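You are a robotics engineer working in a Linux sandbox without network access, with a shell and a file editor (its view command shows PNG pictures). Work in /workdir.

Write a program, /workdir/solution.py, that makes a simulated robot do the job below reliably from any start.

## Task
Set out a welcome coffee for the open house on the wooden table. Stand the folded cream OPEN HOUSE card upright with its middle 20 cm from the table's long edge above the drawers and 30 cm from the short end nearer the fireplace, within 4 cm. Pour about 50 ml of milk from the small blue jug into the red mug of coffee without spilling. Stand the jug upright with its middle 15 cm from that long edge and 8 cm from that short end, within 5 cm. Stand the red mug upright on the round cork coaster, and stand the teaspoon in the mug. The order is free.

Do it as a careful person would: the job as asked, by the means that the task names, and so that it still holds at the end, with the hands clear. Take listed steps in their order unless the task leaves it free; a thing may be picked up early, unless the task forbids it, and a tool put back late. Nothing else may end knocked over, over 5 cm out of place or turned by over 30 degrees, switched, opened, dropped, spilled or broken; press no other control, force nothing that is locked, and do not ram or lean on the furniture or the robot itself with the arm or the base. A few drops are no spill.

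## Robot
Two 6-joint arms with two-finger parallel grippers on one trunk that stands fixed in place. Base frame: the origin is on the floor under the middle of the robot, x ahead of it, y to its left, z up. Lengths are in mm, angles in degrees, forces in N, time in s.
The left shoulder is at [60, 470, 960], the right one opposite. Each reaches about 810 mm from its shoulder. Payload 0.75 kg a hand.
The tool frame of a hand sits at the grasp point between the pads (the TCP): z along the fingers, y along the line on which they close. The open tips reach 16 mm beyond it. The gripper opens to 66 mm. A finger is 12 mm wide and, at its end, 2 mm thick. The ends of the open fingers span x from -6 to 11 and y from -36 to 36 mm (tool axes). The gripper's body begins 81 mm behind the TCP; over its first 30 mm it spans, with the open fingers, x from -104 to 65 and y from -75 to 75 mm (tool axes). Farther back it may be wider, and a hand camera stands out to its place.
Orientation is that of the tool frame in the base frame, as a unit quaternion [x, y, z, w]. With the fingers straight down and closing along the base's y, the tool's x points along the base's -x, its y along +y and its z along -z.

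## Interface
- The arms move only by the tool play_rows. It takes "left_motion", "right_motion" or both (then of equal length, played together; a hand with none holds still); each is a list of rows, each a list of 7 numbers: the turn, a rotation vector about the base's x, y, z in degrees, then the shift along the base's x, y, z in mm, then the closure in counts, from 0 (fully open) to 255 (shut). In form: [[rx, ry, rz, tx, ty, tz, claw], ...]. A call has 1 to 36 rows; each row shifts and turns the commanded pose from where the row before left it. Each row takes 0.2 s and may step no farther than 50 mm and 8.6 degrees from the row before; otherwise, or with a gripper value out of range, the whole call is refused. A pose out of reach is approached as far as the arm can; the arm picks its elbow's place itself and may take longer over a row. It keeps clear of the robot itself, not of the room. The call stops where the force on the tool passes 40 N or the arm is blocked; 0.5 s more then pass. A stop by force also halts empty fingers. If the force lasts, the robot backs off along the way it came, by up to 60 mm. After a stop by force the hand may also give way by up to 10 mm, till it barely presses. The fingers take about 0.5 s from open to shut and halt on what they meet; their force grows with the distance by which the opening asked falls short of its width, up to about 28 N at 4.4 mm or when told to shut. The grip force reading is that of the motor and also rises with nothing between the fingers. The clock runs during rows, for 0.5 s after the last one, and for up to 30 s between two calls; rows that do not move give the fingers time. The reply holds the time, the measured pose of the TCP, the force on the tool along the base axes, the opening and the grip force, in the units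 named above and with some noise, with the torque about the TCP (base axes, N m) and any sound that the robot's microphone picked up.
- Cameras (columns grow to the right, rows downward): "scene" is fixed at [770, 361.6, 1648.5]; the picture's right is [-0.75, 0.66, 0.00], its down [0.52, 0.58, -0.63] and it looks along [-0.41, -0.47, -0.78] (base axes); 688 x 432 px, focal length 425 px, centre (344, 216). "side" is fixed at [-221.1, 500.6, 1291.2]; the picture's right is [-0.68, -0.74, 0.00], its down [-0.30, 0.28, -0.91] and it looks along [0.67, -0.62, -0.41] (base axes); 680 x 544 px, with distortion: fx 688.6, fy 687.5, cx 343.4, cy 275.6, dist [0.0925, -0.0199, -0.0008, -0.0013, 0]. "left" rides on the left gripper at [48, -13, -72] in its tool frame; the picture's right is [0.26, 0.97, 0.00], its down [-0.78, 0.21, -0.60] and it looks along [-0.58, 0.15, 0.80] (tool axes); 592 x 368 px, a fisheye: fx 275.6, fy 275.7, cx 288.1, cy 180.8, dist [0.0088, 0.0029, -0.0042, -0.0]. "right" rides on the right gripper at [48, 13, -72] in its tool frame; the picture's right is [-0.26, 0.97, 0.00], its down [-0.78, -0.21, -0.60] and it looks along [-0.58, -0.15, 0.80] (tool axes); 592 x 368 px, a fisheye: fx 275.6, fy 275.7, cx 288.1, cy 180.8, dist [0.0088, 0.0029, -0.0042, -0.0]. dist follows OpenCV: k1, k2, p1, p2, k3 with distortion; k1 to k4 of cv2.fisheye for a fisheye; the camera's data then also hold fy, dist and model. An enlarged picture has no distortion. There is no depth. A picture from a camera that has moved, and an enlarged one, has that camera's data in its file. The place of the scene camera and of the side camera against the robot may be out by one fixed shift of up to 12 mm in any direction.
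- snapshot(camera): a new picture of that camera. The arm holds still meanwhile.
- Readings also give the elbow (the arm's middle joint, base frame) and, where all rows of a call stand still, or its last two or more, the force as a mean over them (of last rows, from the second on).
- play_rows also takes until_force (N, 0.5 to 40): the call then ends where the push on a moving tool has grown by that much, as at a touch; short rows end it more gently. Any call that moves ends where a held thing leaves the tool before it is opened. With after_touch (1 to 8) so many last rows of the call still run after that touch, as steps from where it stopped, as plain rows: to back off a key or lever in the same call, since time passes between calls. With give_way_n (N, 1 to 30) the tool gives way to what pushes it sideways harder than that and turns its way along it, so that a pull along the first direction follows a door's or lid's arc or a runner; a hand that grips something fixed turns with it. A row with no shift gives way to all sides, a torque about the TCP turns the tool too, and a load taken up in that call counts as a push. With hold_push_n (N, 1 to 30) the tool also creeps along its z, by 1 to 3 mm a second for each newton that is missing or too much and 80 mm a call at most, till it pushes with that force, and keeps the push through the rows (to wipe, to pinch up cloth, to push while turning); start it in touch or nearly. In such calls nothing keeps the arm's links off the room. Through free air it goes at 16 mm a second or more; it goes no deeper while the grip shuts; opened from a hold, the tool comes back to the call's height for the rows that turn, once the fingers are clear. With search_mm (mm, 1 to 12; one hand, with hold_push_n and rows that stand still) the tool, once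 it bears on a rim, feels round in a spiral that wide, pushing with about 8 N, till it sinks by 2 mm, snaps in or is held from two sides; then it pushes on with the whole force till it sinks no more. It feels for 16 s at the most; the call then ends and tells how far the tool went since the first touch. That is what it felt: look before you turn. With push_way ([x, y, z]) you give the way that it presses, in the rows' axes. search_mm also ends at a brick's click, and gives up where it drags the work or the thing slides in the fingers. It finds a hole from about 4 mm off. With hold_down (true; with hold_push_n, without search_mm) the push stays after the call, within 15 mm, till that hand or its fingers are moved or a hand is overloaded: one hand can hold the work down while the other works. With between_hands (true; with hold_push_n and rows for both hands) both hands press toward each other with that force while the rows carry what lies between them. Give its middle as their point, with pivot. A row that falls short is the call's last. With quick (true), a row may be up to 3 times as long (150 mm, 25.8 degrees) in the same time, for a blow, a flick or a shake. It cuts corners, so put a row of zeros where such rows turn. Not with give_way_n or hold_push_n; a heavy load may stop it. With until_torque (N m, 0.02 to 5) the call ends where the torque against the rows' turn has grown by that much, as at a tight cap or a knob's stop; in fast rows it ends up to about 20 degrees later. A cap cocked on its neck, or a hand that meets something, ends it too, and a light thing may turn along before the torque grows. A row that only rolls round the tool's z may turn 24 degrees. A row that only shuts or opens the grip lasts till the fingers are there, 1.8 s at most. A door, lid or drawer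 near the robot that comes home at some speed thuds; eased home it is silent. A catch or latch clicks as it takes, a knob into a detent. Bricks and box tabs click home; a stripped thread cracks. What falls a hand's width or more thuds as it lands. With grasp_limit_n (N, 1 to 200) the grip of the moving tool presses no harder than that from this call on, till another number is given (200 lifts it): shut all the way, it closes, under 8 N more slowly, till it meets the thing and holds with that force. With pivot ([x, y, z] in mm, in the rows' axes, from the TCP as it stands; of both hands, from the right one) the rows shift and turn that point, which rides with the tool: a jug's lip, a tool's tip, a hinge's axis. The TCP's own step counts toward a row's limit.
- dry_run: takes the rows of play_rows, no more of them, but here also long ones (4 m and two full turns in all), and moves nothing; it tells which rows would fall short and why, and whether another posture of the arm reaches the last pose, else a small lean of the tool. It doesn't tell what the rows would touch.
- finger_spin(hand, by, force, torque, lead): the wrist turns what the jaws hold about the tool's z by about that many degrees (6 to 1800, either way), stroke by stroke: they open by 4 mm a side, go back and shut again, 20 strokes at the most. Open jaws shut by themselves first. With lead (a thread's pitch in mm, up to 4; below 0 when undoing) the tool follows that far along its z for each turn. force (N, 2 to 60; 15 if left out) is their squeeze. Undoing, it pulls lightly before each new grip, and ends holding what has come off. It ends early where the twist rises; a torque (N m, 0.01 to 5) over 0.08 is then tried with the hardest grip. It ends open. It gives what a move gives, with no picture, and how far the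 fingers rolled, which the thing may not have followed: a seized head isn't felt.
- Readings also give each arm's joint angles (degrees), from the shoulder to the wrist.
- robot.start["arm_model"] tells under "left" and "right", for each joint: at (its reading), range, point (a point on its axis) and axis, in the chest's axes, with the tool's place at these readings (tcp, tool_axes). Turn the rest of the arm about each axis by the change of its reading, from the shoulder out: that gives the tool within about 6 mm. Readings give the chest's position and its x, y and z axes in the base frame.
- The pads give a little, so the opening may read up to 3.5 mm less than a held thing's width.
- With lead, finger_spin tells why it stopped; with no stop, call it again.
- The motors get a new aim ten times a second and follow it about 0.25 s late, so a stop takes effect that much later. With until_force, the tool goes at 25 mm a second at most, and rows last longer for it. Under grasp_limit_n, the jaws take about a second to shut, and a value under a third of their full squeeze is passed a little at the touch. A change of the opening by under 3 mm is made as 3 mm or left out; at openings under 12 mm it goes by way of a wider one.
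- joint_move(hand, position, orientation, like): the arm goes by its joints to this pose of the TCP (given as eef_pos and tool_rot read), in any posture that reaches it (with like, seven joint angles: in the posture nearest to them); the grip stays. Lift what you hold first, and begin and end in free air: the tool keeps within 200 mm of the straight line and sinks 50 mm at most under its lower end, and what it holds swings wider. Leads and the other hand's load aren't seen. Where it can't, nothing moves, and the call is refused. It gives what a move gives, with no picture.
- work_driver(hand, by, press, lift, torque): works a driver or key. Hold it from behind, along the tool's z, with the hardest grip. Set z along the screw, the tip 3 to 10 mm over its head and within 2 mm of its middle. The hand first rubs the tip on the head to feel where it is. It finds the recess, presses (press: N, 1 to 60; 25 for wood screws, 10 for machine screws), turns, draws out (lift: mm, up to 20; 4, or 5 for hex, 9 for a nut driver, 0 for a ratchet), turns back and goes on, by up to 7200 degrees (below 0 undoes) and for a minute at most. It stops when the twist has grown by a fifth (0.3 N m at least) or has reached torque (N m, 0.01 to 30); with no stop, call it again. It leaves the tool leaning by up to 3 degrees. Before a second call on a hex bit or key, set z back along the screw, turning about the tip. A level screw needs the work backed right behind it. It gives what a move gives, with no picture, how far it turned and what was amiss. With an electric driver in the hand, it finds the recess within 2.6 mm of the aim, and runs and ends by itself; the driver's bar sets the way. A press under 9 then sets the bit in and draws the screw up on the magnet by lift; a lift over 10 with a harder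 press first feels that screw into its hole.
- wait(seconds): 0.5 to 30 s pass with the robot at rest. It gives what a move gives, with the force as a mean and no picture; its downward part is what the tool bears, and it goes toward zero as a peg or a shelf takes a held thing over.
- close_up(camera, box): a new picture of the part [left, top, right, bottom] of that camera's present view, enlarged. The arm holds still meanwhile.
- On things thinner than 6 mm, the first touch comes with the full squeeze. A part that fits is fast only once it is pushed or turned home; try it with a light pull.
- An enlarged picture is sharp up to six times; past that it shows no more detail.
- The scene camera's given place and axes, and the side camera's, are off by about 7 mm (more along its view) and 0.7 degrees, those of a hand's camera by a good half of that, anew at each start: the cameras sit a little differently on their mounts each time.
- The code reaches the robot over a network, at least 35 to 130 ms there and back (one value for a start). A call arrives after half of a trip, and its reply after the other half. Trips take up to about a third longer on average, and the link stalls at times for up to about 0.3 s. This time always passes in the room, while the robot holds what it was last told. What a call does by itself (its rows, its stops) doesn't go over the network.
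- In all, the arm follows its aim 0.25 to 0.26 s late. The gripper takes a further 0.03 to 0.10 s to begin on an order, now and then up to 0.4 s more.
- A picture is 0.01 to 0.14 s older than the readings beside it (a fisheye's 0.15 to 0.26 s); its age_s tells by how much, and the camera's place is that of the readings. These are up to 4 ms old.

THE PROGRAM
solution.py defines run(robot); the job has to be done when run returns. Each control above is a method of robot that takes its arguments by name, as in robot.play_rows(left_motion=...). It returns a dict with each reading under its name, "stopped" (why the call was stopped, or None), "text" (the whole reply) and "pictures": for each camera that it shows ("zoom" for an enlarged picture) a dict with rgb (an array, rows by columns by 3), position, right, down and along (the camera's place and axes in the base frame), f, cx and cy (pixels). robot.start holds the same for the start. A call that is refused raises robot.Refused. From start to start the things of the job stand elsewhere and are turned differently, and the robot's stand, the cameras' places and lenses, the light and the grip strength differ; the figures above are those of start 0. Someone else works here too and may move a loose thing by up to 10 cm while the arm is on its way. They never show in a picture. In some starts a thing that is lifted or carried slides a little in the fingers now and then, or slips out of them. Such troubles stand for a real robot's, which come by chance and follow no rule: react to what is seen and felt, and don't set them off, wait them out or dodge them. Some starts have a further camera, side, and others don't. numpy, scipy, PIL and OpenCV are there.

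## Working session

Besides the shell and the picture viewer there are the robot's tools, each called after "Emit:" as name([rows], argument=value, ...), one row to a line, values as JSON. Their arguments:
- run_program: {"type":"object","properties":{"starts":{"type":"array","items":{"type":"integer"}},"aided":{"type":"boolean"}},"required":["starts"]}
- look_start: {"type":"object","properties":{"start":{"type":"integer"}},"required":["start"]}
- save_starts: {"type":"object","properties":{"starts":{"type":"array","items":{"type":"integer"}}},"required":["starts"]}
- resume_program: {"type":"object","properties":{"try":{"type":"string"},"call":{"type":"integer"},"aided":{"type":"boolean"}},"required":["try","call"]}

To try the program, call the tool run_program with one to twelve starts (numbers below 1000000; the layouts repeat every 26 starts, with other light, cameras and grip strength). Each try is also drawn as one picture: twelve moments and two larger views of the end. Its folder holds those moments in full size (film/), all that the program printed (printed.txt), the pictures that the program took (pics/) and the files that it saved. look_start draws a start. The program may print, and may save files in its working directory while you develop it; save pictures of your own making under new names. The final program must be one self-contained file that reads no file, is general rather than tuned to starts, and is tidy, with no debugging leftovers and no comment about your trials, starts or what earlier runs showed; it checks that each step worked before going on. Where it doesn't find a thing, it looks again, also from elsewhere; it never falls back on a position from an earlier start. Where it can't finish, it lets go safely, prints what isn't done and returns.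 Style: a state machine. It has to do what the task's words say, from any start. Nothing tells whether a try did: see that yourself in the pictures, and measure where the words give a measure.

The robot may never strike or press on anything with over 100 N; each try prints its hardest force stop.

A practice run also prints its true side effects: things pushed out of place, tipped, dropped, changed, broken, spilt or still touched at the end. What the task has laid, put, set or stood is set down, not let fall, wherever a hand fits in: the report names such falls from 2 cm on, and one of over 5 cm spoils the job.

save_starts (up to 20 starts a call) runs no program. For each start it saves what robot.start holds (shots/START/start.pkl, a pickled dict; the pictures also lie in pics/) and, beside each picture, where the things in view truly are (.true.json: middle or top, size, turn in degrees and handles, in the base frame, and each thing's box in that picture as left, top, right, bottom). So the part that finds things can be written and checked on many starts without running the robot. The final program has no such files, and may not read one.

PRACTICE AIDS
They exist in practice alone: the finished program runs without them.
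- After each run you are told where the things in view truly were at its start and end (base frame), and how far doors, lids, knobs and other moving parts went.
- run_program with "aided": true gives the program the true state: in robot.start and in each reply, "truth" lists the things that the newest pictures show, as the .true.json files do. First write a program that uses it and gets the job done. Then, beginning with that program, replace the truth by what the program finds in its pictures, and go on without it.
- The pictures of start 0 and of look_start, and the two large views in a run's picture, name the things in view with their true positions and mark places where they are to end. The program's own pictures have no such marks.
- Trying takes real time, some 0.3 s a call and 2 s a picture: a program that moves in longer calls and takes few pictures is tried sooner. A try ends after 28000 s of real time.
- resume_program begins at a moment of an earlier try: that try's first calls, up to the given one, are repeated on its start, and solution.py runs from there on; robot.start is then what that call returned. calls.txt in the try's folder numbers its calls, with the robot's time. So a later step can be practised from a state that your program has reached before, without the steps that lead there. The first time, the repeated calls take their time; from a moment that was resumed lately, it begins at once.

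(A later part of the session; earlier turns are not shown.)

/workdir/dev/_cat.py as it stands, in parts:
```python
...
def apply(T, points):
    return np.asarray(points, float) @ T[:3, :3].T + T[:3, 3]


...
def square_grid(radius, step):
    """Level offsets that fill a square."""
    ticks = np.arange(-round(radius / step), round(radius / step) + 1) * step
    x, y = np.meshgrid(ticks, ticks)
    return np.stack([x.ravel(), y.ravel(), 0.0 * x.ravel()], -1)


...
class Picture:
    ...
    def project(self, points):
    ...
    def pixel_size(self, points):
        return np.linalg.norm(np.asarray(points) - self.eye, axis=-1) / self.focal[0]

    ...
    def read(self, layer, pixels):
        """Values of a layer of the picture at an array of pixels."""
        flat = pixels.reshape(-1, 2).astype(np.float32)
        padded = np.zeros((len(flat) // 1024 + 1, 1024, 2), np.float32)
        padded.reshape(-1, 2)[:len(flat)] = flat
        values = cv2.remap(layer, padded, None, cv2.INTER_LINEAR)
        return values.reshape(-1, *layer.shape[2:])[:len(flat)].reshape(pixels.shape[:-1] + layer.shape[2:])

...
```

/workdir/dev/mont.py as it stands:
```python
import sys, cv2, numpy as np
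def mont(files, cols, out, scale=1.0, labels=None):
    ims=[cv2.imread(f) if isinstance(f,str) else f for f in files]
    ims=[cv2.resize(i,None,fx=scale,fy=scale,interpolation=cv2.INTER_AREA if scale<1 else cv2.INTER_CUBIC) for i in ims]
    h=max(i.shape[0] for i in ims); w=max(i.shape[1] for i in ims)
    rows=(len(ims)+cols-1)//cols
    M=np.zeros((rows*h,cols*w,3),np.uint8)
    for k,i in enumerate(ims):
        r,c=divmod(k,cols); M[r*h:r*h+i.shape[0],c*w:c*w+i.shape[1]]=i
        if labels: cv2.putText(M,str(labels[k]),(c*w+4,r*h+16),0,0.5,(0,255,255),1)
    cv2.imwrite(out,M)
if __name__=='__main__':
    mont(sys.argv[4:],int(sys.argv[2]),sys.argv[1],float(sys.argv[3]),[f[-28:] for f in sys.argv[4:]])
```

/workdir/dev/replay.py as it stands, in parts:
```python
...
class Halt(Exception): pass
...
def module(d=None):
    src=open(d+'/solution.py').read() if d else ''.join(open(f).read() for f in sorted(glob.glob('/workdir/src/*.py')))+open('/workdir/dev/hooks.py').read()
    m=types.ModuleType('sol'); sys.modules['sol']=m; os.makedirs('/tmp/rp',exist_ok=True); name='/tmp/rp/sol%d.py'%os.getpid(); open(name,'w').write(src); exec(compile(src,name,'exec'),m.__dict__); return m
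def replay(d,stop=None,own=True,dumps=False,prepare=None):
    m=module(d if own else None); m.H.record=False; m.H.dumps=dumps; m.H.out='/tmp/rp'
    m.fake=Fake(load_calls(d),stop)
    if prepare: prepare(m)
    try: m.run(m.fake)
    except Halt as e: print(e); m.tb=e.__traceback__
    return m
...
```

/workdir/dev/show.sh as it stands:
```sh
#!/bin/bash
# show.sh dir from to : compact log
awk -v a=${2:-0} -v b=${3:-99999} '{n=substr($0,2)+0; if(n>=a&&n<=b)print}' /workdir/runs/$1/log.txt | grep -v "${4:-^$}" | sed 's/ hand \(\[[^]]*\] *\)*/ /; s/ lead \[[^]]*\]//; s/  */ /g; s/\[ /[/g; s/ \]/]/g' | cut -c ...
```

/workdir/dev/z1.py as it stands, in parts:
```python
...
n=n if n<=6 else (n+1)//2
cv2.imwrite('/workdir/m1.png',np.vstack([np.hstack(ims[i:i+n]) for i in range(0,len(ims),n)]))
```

View /workdir/runs/020_start54/film.png

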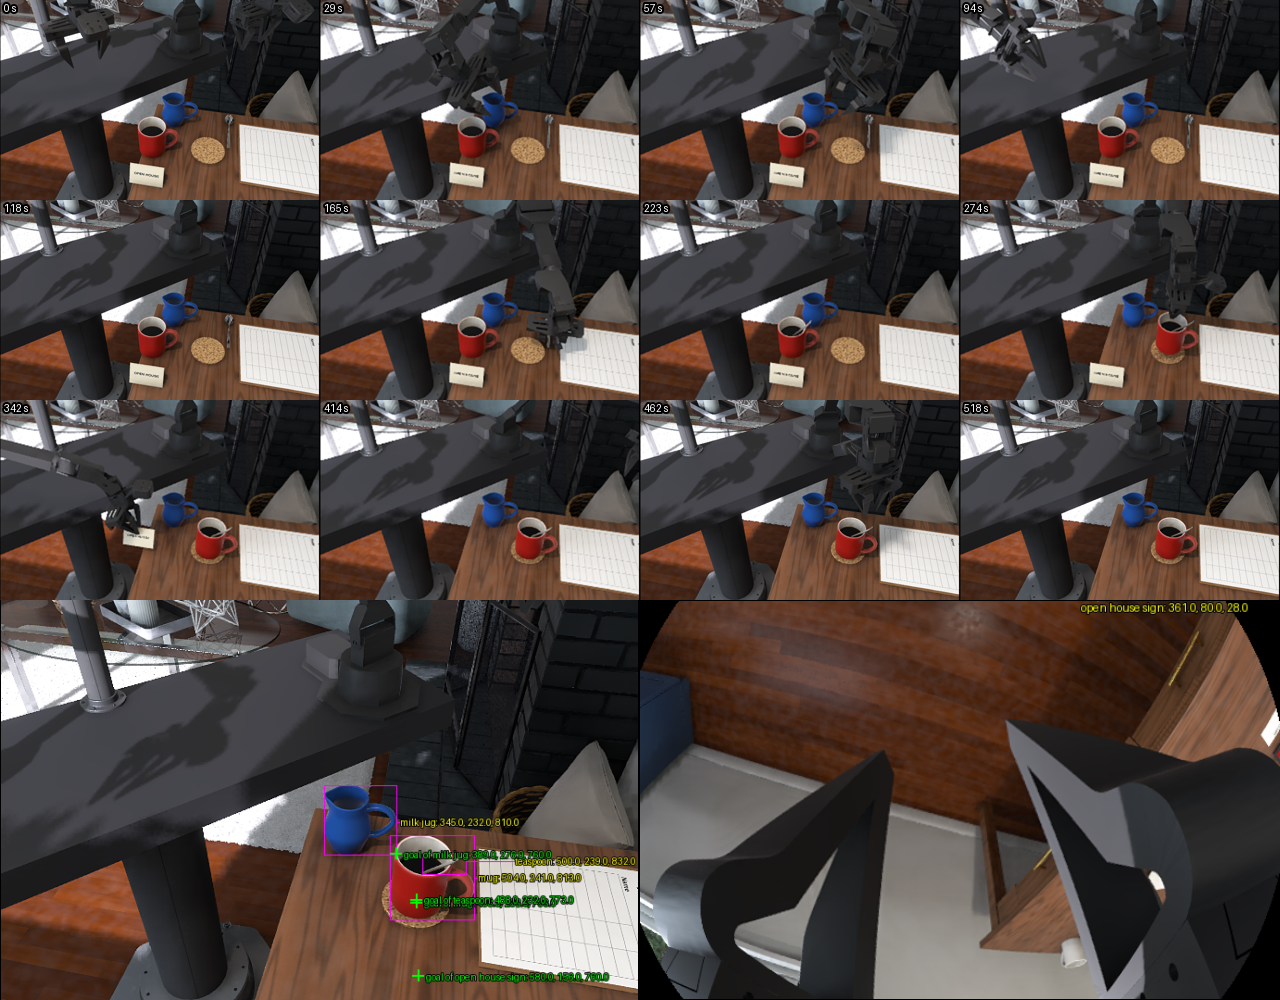

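```bash
cd /workdir && grep -h corner runs/020_*/log.txt; cat > dev/c1.py <<'EOF'
import sys; sys.path.insert(0,'/workdir/dev')
from replay import *
d='/workdir/runs/'+sys.argv[1]
store={}
def prep(m):
    old=m.find_corner
    def fc(pictures,inside,blockers):
        store['a']=(pictures,inside,blockers); store['r']=old(pictures,inside,blockers); raise Halt('corner')
    m.find_corner=fc
m=replay(d,None,own=True,prepare=prep)
pictures,inside,blockers=store['a']; print(store['r'], inside)
step=3.0; centre=np.r_[inside.mean(0)[:2],760]; grid=m.square_grid(540,step)+centre; side=int(len(grid)**.5)
ims=[]
for p in pictures:
    px=p.project(grid); seen=(p.read(p.free,px)>0.99)&(p.pixel_size(grid)<3.5)
    im=(p.read(p.rgb,px)*np.where(seen,1,0.25)[:,None]).reshape(side,side,3)[:,:,::-1].astype(np.uint8).copy()
    T=store['r'][1]
    for a,b in (([0,0,0],[330,0,0]),([0,0,0],[0,-510,0])):
        u=((m.apply(T,[a,b])-grid[0])[:,:2]/step).astype(int); cv2.line(im,tuple(map(int,u[0])),tuple(map(int,u[1])),(0,255,0),1)
    ims.append(im[::-1])
while len(ims)%4: ims.append(0*ims[0])
cv2.imwrite('/workdir/m1.png',np.vstack([np.hstack(ims[k:k+4]) for k in range(0,len(ims),4)]))
EOF
OMP_NUM_THREADS=1 python dev/c1.py 020_start54
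```

```text
[ 70   132]   corner 1.49 at [269.9 120.8] yaw 44.8 coaster at [188.8 177.4] 10 pictures 19 s
[ 68   117]   corner 1.01 at [428.1 431.4] yaw -45.1 coaster at [179.2  96.2] 10 pictures 20 s
[ 68   119]   corner 1.51 at [192.3 188.4] yaw 44.1 coaster at [191.8 177. ] 10 pictures 18 s
[ 68   117]   corner 1.22 at [273.3   5. ] yaw -0.8 coaster at [187.9 180.3] 10 pictures 20 s
[ 72   135]   corner 1.31 at [277.3   1.1] yaw -0.9 coaster at [188.4 179.2] 10 pictures 18 s
[ 70   125]   corner 1.33 at [194.5 186.7] yaw 45.3 coaster at [189.5 176.3] 10 pictures 20 s
corner
(np.float32(1.0140935), array([[  0.7,   0.7,   0. , 428.1],
       [ -0.7,   0.7,   0. , 431.4],
       [  0. ,   0. ,   1. , 760. ],
       [  0. ,   0. ,   0. ,   1. ]])) [[467.3  39.3 760. ]
 [486.6 236.6 759.8]
 [331.6 223.2 760.1]
 [389.7 104.3 760.1]
 [432.3 376.3 759.8]]
```

View /workdir/m1.png

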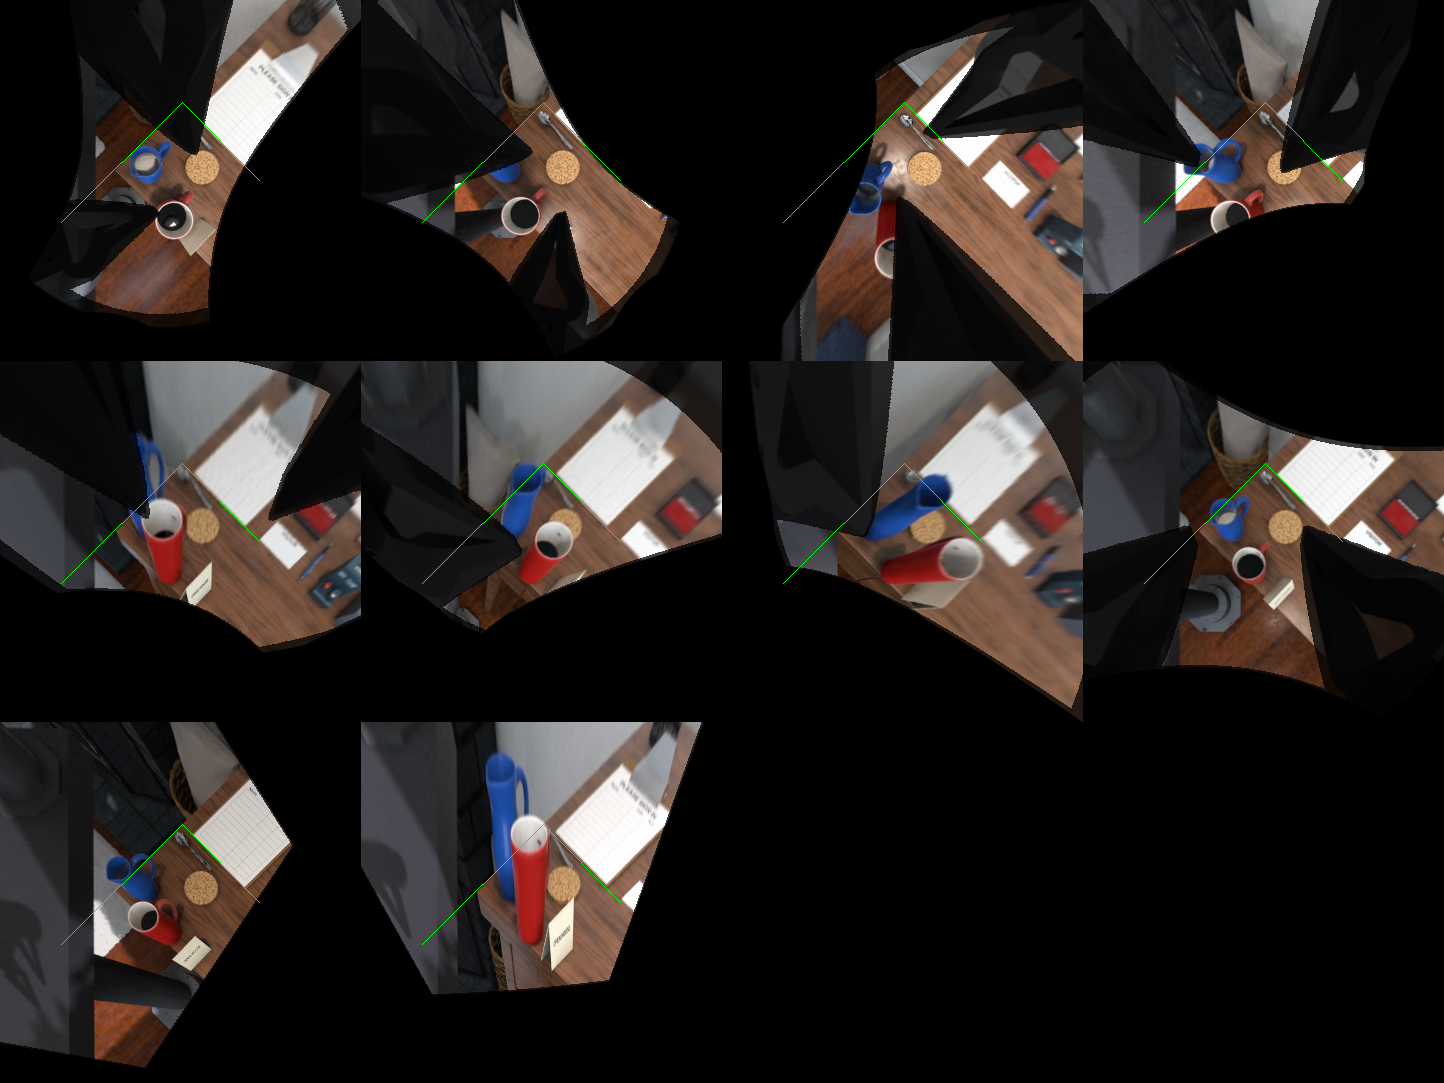

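```bash
cd /workdir && dev/show.sh 020_start68 60 330 'dipped' | head -120; cat runs/020_start68/printed.txt
```

```text
[65 118] fit car+:0.4/0.5,1.6/1.6 coa+:2.3/2.5 jug+:2.2/2.8,2.9/3.0 mug+:1.9/3.0,2.6/3.0,1.7/2.5 spo+:2.6/2.9
[65 118] obs r car(-2 -2 -1) coa(0 -0 0) jug(1 1 -1) mug(-1 2 -0) spo(2 -0 0) 
[66 125] == inspect cpu 13
[68 125] fit car+:0.0/0.0,1.6/1.6 coa+:1.9/2.0 jug+:1.5/1.8,1.9/2.0 mug+:1.4/2.0,1.9/2.0,1.2/1.5 spo+:1.8/2.0
[68 125] obs car(-2 -2 -1) coa(0 -0 0) jug(1 1 -1) mug(-1 2 -0) spo(2 0 0) 
[68 125] == choose cpu 13
[68 125] == find_table cpu 13
[70 125] corner 1.33 at [194.5 186.7] yaw 45.3 coaster at [189.5 176.3] 10 pictures 20 s
[70 125] == choose cpu 34
[70 125] errand spoon left aim lean 20 at [101.9 0. 15.6] leeway 21 move 56 0 s
[70 125] == approach spoon cpu 34
[71 147] fingers (23,) -> 23.0
[76 152] fit car+:0.0/0.0,1.6/1.6 coa+:2.3/2.3 jug+:0.6/0.8,1.0/1.0 mug+:1.6/2.3,1.9/2.0,0.7/1.1 spo+:2.3/2.5
[76 152] obs l car(-1 -2 -1) coa(1 -1 0) jug(1 1 -1) mug(-0 2 -1) spo(3 0 -0) 
[80 158] go 4 calls, off [0.1 0.1 -0. 0.2 0.3 0.3]
[84 159] fit car+:0.0/0.0,1.6/1.6 coa+:1.9/2.1 jug+:0.7/0.8,1.4/1.5 mug+:1.5/2.1,1.9/2.0,1.2/1.5 spo+:1.7/1.7
[84 159] obs l car(-1 -2 -1) coa(1 -1 0) jug(1 1 -1) mug(-0 2 -0) spo(3 0 -0) 
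[87 165] go 3 calls, off [-0.1 -0. 0.2 0.3 0.5 -0.5]
[91 166] fit car+:0.0/0.0,1.6/1.6 coa+:1.4/1.7 jug+:0.7/0.9,1.5/1.6 mug+:1.4/2.0,1.9/2.0,1.2/1.5 spo+:0.9/1.0
[91 166] obs l car(-1 -2 -1) coa(1 -1 0) jug(1 1 -1) mug(0 2 -1) spo(3 0 -1) 
[95 172] go 4 calls, off [-0.1 0.1 -0.2 0.1 0.4 -0.]
[95 172] == grasp spoon cpu 35
[96 174] go 1 calls, off [-0.1 -0.4 0.2 1.2 0.1 3.8]
[97 175] fingers (0, 200) -> 7.4
[97 175] == lift spoon cpu 35
[99 178] go 2 calls, off [0.3 0.2 -0. 0. 0.6 0.1]
[103 179] fit car+:0.0/0.0,1.6/1.6 coa+:2.0/2.3 jug+:0.7/0.8,1.5/1.5 mug+:1.5/2.2,1.9/2.0,1.3/1.5 spo+:0.4/0.7
[103 179] obs l car(-1 -2 -1) coa(1 -1 0) jug(1 1 -1) mug(0 2 -0) HELD spoon slid [-0.4 -0.1 -0.5 -2.2 -0. -3.4] lean 1.0 low 25.7 w 2.0 
[103 179] TROUBLE the spoon is no longer held
[103 179] == recover spoon cpu 36
[103 179] == release spoon cpu 36
[104 182] fingers (23, 200) -> 22.6
[104 182] == withdraw spoon cpu 36
[105 185] go 1 calls, off [-0. 0.1 -0.2 -0.8 -0.5 -0.1]
[109 186] fit car+:0.0/0.0,1.6/1.6 coa+:2.5/2.6 jug+:0.8/0.9,1.0/1.0 mug+:1.5/2.4,1.9/2.0,0.8/1.2 spo!:0.5/2.6
[111 186] seek spoon True 0.28 -> 1.79 [-0. -0. 14.7 -12. -20. 0.]
[113 186] fit car+:0.0/0.0,1.6/1.6 coa+:2.5/2.6 jug+:0.8/0.9,1.0/1.0 mug+:1.6/2.4,1.9/2.0,0.9/1.2 spo+:2.1/2.6
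[113 186] obs l car(-1 -2 -1) coa(1 -1 0) jug(1 1 -1) mug(0 2 -0) spo(4 3 -3) 
[113 186] == inspect spoon cpu 38
[116 193] fit car+:0.0/0.0,1.6/1.6 coa+:1.9/2.0 jug+:1.5/1.8,1.9/2.0 mug+:1.4/2.0,1.9/2.0,1.2/1.5 spo+:1.6/2.0
[116 193] obs car(-1 -2 -1) coa(1 -1 0) jug(2 1 -1) mug(0 2 -1) spo(4 3 -3) 
[116 193] == choose cpu 39
[116 193] errand mug left aim lean 0 at [26.2 26.3 90.] leeway 34 move 6 22 s
[116 193] == approach mug cpu 61
[117 218] fingers (26,) -> 25.7
[122 223] fit car+:0.3/0.3,1.6/1.6 coa+:2.1/2.1 jug+:1.6/1.8,1.3/1.4 mug+:1.9/2.6,2.7/2.8,1.6/2.5 spo+:1.7/2.2
[122 223] obs l car(-1 -2 -1) coa(1 -1 0) jug(2 1 -1) mug(0 2 -1) spo(5 3 -3) 
[125 228] go 3 calls, off [-0.1 -0. -0. -0.6 -0.1 0.6]
[129 229] fit car+:0.2/0.2,1.6/1.6 coa+:1.9/2.0 jug+:1.4/1.6,1.0/1.0 mug+:2.2/2.8,2.4/2.6,1.7/2.3 spo+:1.6/2.2
[129 229] obs l car(-1 -2 -1) coa(1 -1 0) jug(2 1 -1) mug(0 2 -0) spo(5 2 -3) 
[134 237] go 5 calls, off [0.1 -0.1 -0.1 0.3 1. -0.3]
[138 238] fit car+:0.0/0.0,1.6/1.6 coa+:1.9/2.0 jug+:1.3/1.5,1.0/1.0 mug+:1.8/2.4,2.0/2.2,1.6/1.9 spo+:1.6/2.2
[138 238] obs l car(-1 -2 -1) coa(1 -1 0) jug(2 1 -1) mug(0 2 -0) spo(5 2 -3) 
[146 249] go 8 calls, off [-0. -0.2 0.1 -0.4 -0.4 0.4]
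[146 249] == grasp mug cpu 62
[147 250] fingers (0, 200) -> 5.1
[147 250] == lift mug cpu 62
[152 257] go 5 calls, off [-0.1 -0.1 0.2 1.1 -0.1 -0.4]
[156 258] fit car+:0.2/0.2,1.6/1.6 coa+:1.9/2.1 jug+:0.9/1.1,1.0/1.0 mug+:2.1/2.5,2.0/2.2,1.0/1.3 spo+:1.5/2.0
[156 258] obs l car(-1 -2 -1) coa(1 -1 0) jug(2 1 -1) spo(5 2 -3) HELD mug slid [-1.8 0.3 -0.7 -0.5 2.3 1.1] lean 1.6 low 19.2 w 5.1 
[156 258] == carry mug cpu 63
[158 263] go 2 calls, off [0.2 -0.1 0.2 -0.3 1.6 0.5]
[162 264] fit car+:0.2/0.2,1.6/1.6 coa+:1.6/1.6 jug+:2.0/2.3,2.2/2.3 mug+:2.1/2.6,2.1/2.2,1.2/1.7 spo+:1.4/1.9
[162 264] obs l car(-1 -2 -1) coa(1 -1 0) jug(2 0 -1) spo(6 2 -3) HELD mug slid [-0.4 0. 0.9 -0. 0.2 0.2] lean 0.9 low 23.8 w 5.1 
[166 272] go 4 calls, off [0.1 0.2 -0.1 -0. 0.8 0.2]
[170 273] fit car+:0.0/0.0,1.6/1.6 coa+:1.3/1.4 jug+:1.2/1.5,1.9/2.0 mug+:2.0/2.6,2.0/2.2,1.1/1.8 spo+:1.1/1.6
[170 273] obs l car(-1 -2 -1) coa(1 -1 0) jug(2 0 -1) spo(4 3 -3) HELD mug slid [0.3 -0.1 -0.4 -0.2 -0.4 0.1] lean 0.1 low 26.5 w 5.1 
[170 273] == lower mug cpu 64
[172 276] go 2 calls, off [-0. 0.2 -0.2 -0.1 0.1 -0.3]
[177 283] go 5 calls, off [0.1 -0.4 -0.4 -0.1 -0.4 0.6]
[178 284] go 1 calls, off [-0.3 -0.1 0.2 1.6 -0.4 2.6]
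[182 286] fit car+:0.0/0.0,1.6/1.6 coa+:1.2/1.4 jug+:1.2/1.4,1.4/1.6 mug+:1.9/2.6,2.1/2.2,1.1/1.8 spo+:1.1/1.5
[182 286] obs l car(-1 -2 -1) coa(2 -1 0) jug(2 1 -1) spo(3 4 -3) HELD mug slid [-0.3 -0. -0.2 -0.1 0.4 0.1] lean 0.1 low 6.9 w 5.1 
[182 286] == release mug cpu 64
[183 288] fingers (26, 200) -> 26.1
[183 288] == withdraw mug cpu 64
[184 291] go 1 calls, off [-0.4 -0.4 0.2 1.7 1. 5.9]
[188 292] fit car+:0.2/0.2,1.6/1.6 coa+:1.2/1.4 jug+:1.4/1.8,1.9/2.0 mug+:1.8/2.6,2.5/2.8,1.8/2.7 spo+:1.4/1.9
[188 292] obs l car(-1 -2 -1) coa(2 -1 0) jug(2 1 -1) mug(2 -0 0) spo(5 3 -3) 
[188 292] == inspect mug cpu 65
[191 296] fit car+:0.0/0.0,1.6/1.6 coa+:0.9/1.1 jug+:1.4/1.6,1.9/2.0 mug+:1.4/2.0,1.9/2.0,1.2/1.7 spo+:0.9/1.1
[191 296] obs car(-1 -2 -1) coa(2 -1 0) jug(2 0 -1) mug(2 -0 0) spo(5 3 -3) 
[191 296] == choose cpu 65
[191 296] errand card right aside_aim lean 50 at [-10.2 0. 46.7] leeway 8 move 87 15 s
[191 296] == approach card cpu 80
[192 314] fingers (40,) -> 40.2
[197 319] fit car+:0.7/0.9,2.2/2.5 coa+:1.5/1.9 jug+:1.4/1.6,1.9/2.0 mug+:1.9/2.6,1.9/2.0,1.3/1.7 spo+:0.9/1.3
[197 319] obs r car(-1 -3 -1) coa(1 -2 0) jug(2 0 -1) mug(2 -1 0) spo(5 3 -3) 
[199 323] go 2 calls, off [-0.3 0. -0. 0. -0.2 -1.]
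[203 324] fit car+:0.8/0.9,1.2/1.3 coa+:1.7/1.8 jug+:1.4/1.6,1.9/2.0 mug+:1.6/2.3,1.9/2.0,1.3/1.7 spo+:0.8/1.2
[203 324] obs r car(-1 -3 -1) coa(1 -2 0) jug(2 0 -1) mug(2 -1 0) spo(5 3 -3) 
[210 334] go 7 calls, off [0.1 -0.2 0.3 -0. 0.6 0.6]
[214 335] fit car+:0.5/0.9,1.0/1.0 coa+:1.4/1.6 jug+:1.4/1.6,1.9/2.0 mug+:1.5/2.2,1.9/2.0,1.4/1.7 spo+:0.8/1.1
[214 335] obs r car(-1 -3 -1) coa(2 -2 0) jug(2 0 -1) mug(2 -1 0) spo(5 3 -3) 
[219 343] go 5 calls, off [-0. -0.1 -0.2 0.9 -0.3 0.5]
[219 343] == grasp card cpu 82
[220 345] fingers (0, 7) -> 21.1
[220 345] == lift card cpu 82
[221 348] REPLY play_rows stopped in row 8 (right hand): the held thing left the tool; the commanded pose is now the measured one [] 
[221 348] TROUBLE the right arm was stopped: stopped in row 8 (right hand): the held thing left the tool; the commanded pose is now the measured one
[221 348] == recover card cpu 82
[221 348] == carry card cpu 82
[229 359] go 8 calls, off [0.1 0.3 -0.5 0.4 -0.5 0.5]
[233 360] fit car+:0.4/0.4,1.3/1.3 coa+:1.5/1.9 jug+:1.8/2.1,1.9/2.0 mug+:2.0/2.6,1.9/2.0,1.2/1.7 spo+:0.9/1.3
[233 360] obs r coa(1 -2 0) jug(2 0 -1) mug(2 -1 0) spo(5 3 -3) HELD card slid [0.4 -0.1 -0.4 12.6 -3. 11.] lean 0.5 low 1.9 w 5.9 
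[233 360] == carry card cpu 82
[235 364] go 2 calls, off [0.1 -0.5 0.5 -0.2 0.4 1.1]
[239 365] fit car+:0.4/0.4,1.2/1.2 coa+:1.6/1.9 jug+:1.9/2.3,2.7/2.9 mug+:1.9/2.6,1.8/2.0,1.2/1.7 spo+:0.8/1.3
[239 365] obs r coa(1 -2 0) jug(2 0 -1) mug(2 -1 0) spo(5 3 -4) HELD card slid [-0. -0.2 0.2 -0.1 0. 0.4] lean 0.4 low 20.6 w 5.9 
[241 369] go 2 calls, off [0.2 0.2 0. -0.6 0.9 -0.3]
[245 370] fit car+:0.4/0.4,1.0/1.0 coa+:1.5/1.9 jug+:1.9/2.3,2.9/3.0 mug+:1.9/2.5,1.8/2.0,1.3/1.7 spo+:0.9/1.3
[245 370] obs r coa(1 -2 0) jug(1 0 -1) mug(2 -1 0) spo(5 3 -3) HELD card slid [0. 0.3 -0.4 0.6 0. -0.6] lean 0.2 low 19.0 w 5.9 
[245 370] == lower card cpu 84
[247 374] go 2 calls, off [0.2 -0. 0. 0.4 0.5 0.8]
[250 378] go 3 calls, off [0.3 -0.1 0.1 0.3 0.6 0.8]
[251 380] go 1 calls, off [0.1 0.3 -0.3 0.4 0.3 2.1]
[255 381] fit car+:0.4/0.4,1.0/1.0 coa+:1.1/1.6 jug+:2.1/2.4,2.8/3.0 mug+:1.8/2.3,1.8/2.0,1.3/1.7 spo+:0.9/1.3
[255 381] obs r coa(1 -2 0) jug(2 0 -1) mug(2 -1 0) spo(5 2 -3) HELD card slid [-0.1 -0.5 0.3 -0.2 -0. 0.3] lean 0.5 low -0.5 w 5.9 
[255 381] == release card cpu 84
[256 383] fingers (40, 7) -> 39.8
lift: the spoon is no longer held
lift: the right arm was stopped: stopped in row 8 (right hand): the held thing left the tool; the commanded pose is now the measured one
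no way is found to move the spoon
Not done: the spoon does not stand in the mug (48 ml of milk)
```

View /workdir/runs/020_start68/film.png

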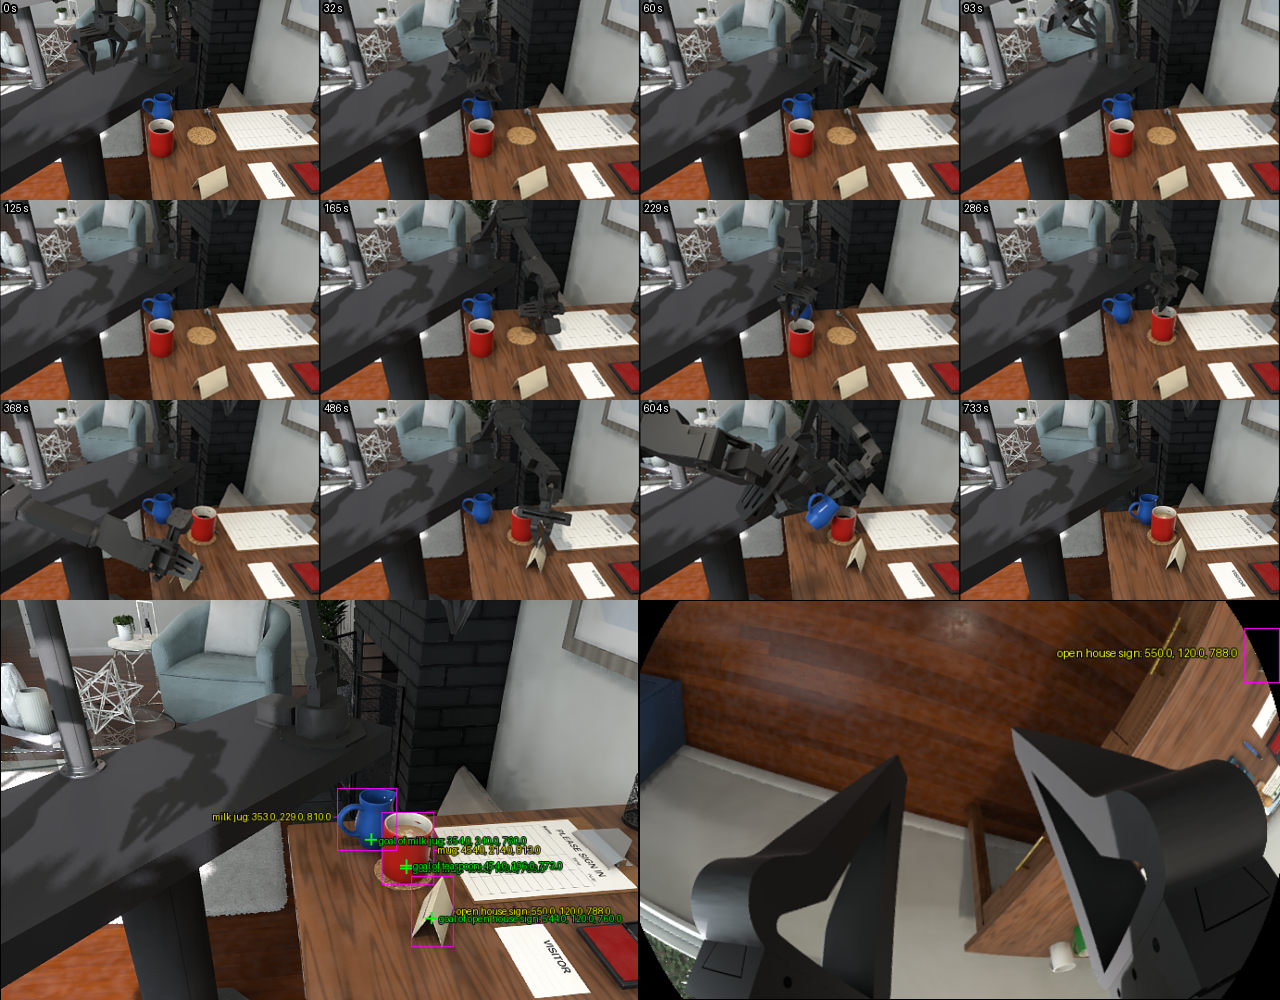

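```bash
cd /workdir && dev/show.sh 020_start63 0 90 'dipped' | head -60; cat runs/020_start63/printed.txt; grep errand runs/020_start63/log.txt
```

```text
[0 0] == survey cpu 0
[6 11] fit car+:1.6/2.0,0.9/1.0 coa+:1.9/2.0 jug+:1.9/2.0,1.9/2.0 mug!:1.4/2.0,2.0/2.0,0.3/1.8 spo+:0.6/0.9
[8 11] seek mug True 0.91 -> 1.05 [0. 0. -152. 0. 0. -0.]
[10 11] fit car+:1.6/2.0,0.8/1.0 coa+:1.9/2.0 jug+:1.8/2.0,1.9/2.0 mug+:1.4/2.0,2.0/2.0,1.6/2.0 spo+:0.5/0.9
[10 11] obs car(10 4 -0) coa(10 4 0) jug(10 5 -0) mug(9 3 -0) spo(79 -442 89) 
[16 29] mount left True [0. 0.2 0.1 1.8 1.2 9.2] [0.4 1. 0.9 1. 0.5 1.]
[22 44] fit car+:2.4/2.8,0.8/1.0 coa+:2.4/2.6 jug+:2.5/2.7,1.9/2.0 mug+:2.0/2.9,2.7/2.8,2.5/3.0 spo+:0.6/0.9
[22 44] obs l car(8 -0 -0) coa(7 -0 0) jug(7 0 0) mug(6 -1 -0) spo(78 -445 89) 
[28 59] fit car+:1.7/2.3,0.8/1.0 coa+:2.9/3.0 jug+:2.7/3.0,2.9/3.0 mug+:1.7/2.7,2.6/3.0,1.7/2.1 spo+:1.2/1.9
[28 59] obs l car(9 -0 -0) coa(8 0 0) jug(8 1 -0) mug(7 -1 -0) spo(78 -445 88) 
[33 64] fit car+:2.1/2.5,0.8/1.0 coa+:1.9/2.0 jug+:2.7/3.0,2.9/3.0 mug+:2.0/3.0,2.8/3.0,2.5/3.0 spo+:1.1/1.8
[33 64] obs l car(9 0 -0) coa(8 0 0) jug(8 1 -0) mug(7 -1 -0) spo(79 -444 87) 
[38 73] fit car+:1.8/2.1,0.8/1.0 coa+:2.6/2.7 jug+:2.7/3.0,2.4/3.0 mug+:2.2/3.0,2.8/3.0,2.3/3.0 spo+:0.5/0.8
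[38 73] obs l car(9 0 -0) coa(8 1 0) jug(8 1 -0) mug(7 -0 -0) spo(78 -445 88) 
[46 100] mount right True [-0. 0. 0.1 0.1 0.2 1.6] [1. 0.7 0.8 1. 1. 0.7]
[51 105] fit car+:1.6/2.0,0.8/1.0 coa+:2.4/2.5 jug+:2.6/2.9,2.6/3.0 mug+:2.1/2.9,2.7/2.7,1.7/2.0 spo+:0.7/1.0
[51 105] obs r car(5 -0 -0) coa(5 -1 0) jug(5 0 -0) mug(4 -1 -0) spo(77 -446 89) 
[56 110] fit car+:1.6/2.0,0.8/1.0 coa+:2.7/2.7 jug+:2.7/3.0,2.8/3.0 mug+:2.0/3.0,3.0/3.0,2.1/2.9 spo+:0.6/0.8
[56 110] obs r car(3 -1 -1) coa(3 -1 0) jug(4 -0 -1) mug(2 -2 -0) spo(74 -447 89) 
[62 122] fit car+:2.1/2.8,1.3/1.8 coa+:2.9/3.0 jug+:2.0/2.2,1.9/2.0 mug+:2.1/2.9,2.7/2.8,2.2/3.0 spo+:0.6/0.8
[62 122] obs r car(3 -0 -1) coa(3 -1 0) jug(4 0 -0) mug(3 -1 -0) spo(75 -447 89) 
[67 130] fit car+:2.6/3.0,0.8/1.0 coa+:2.4/2.5 jug+:2.2/2.5,2.0/2.1 mug+:2.0/2.9,2.8/2.9,2.2/3.0 spo+:0.5/0.8
[67 130] obs r car(2 -1 -1) coa(3 -1 -0) jug(3 0 -0) mug(2 -1 -1) spo(74 -448 89) 
[68 135] == inspect cpu 13
[70 135] fit car+:1.6/2.0,0.8/1.0 coa+:2.0/2.0 jug+:1.8/2.0,1.9/2.0 mug+:1.4/2.0,1.9/2.0,1.6/2.0 spo+:0.6/0.8
[70 135] obs car(2 -1 -1) coa(3 -1 -0) jug(3 0 -0) mug(2 -1 -1) spo(73 -448 89) 
[70 135] == choose cpu 13
[70 135] == find_table cpu 13
[72 135] corner 1.31 at [277.3 1.1] yaw -0.9 coaster at [188.4 179.2] 10 pictures 18 s
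[72 135] == choose cpu 31
[72 135] errand card right aim lean 0 at [3.2 0. 50.] leeway 30 move 0 10 s
[72 135] == approach card cpu 41
[73 165] fingers (40,) -> 40.1
[78 168] fit car+:2.1/2.8,1.5/2.0 coa+:2.0/2.2 jug+:1.9/2.0,1.9/2.0 mug+:1.8/2.6,2.1/2.3,2.4/2.8 spo+:1.1/1.7
[78 168] obs r car(2 -0 -1) coa(3 -1 -0) jug(3 0 -0) mug(2 -1 -1) spo(72 -448 89) 
[81 174] go 3 calls, off [0. -0. 0.1 0.9 0.1 0.1]
[85 174] fit car+:1.9/2.6,1.4/1.9 coa+:2.0/2.5 jug+:1.9/2.0,1.9/2.0 mug+:1.6/2.4,2.0/2.0,2.0/2.4 spo+:1.1/1.7
[85 174] obs r car(2 0 -1) coa(2 -1 -0) jug(3 0 -0) mug(2 -1 -1) spo(72 -448 88) 
[87 179] go 2 calls, off [-0.2 0. -0.1 0.8 0.3 -0.2]
no way is found to move the spoon
Not done: the spoon does not stand in the mug (48 ml of milk)
[ 72   135]   errand card right aim hand lean 0 at [ 3.2  0.  50. ] leeway 30 move 0 10 s
[135   227]   errand mug right aim hand lean 0 at [21.3 30.4 90. ] leeway 48 move 17 7 s
[202   303]   errand jug right aim hand lean 0 at [23.7 15.7 90. ] leeway 29 move 9 8 s
```

```bash
cd /workdir && python dev/mont.py m1.png 2 0.6 runs/020_start63/v072.jpg runs/020_start63/v070.jpg runs/020_start68/v113.jpg runs/020_start68/v103.jpg 2>&1 | tail -1; ls runs/020_start63/*.jpg | head -14
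```

```text
runs/020_start63/v010.jpg
runs/020_start63/v022.jpg
runs/020_start63/v028.jpg
runs/020_start63/v033.jpg
runs/020_start63/v038.jpg
runs/020_start63/v051.jpg
runs/020_start63/v056.jpg
runs/020_start63/v062.jpg
runs/020_start63/v067.jpg
runs/020_start63/v070.jpg
runs/020_start63/v078.jpg
runs/020_start63/v085.jpg
runs/020_start63/v091.jpg
runs/020_start63/v099.jpg
```

```bash
cd /workdir && python dev/mont.py m1.png 1 0.75 runs/020_start63/v028.jpg runs/020_start68/v113.jpg runs/020_start68/v103.jpg 2>&1 | tail -1
```

```text
(no output)
```

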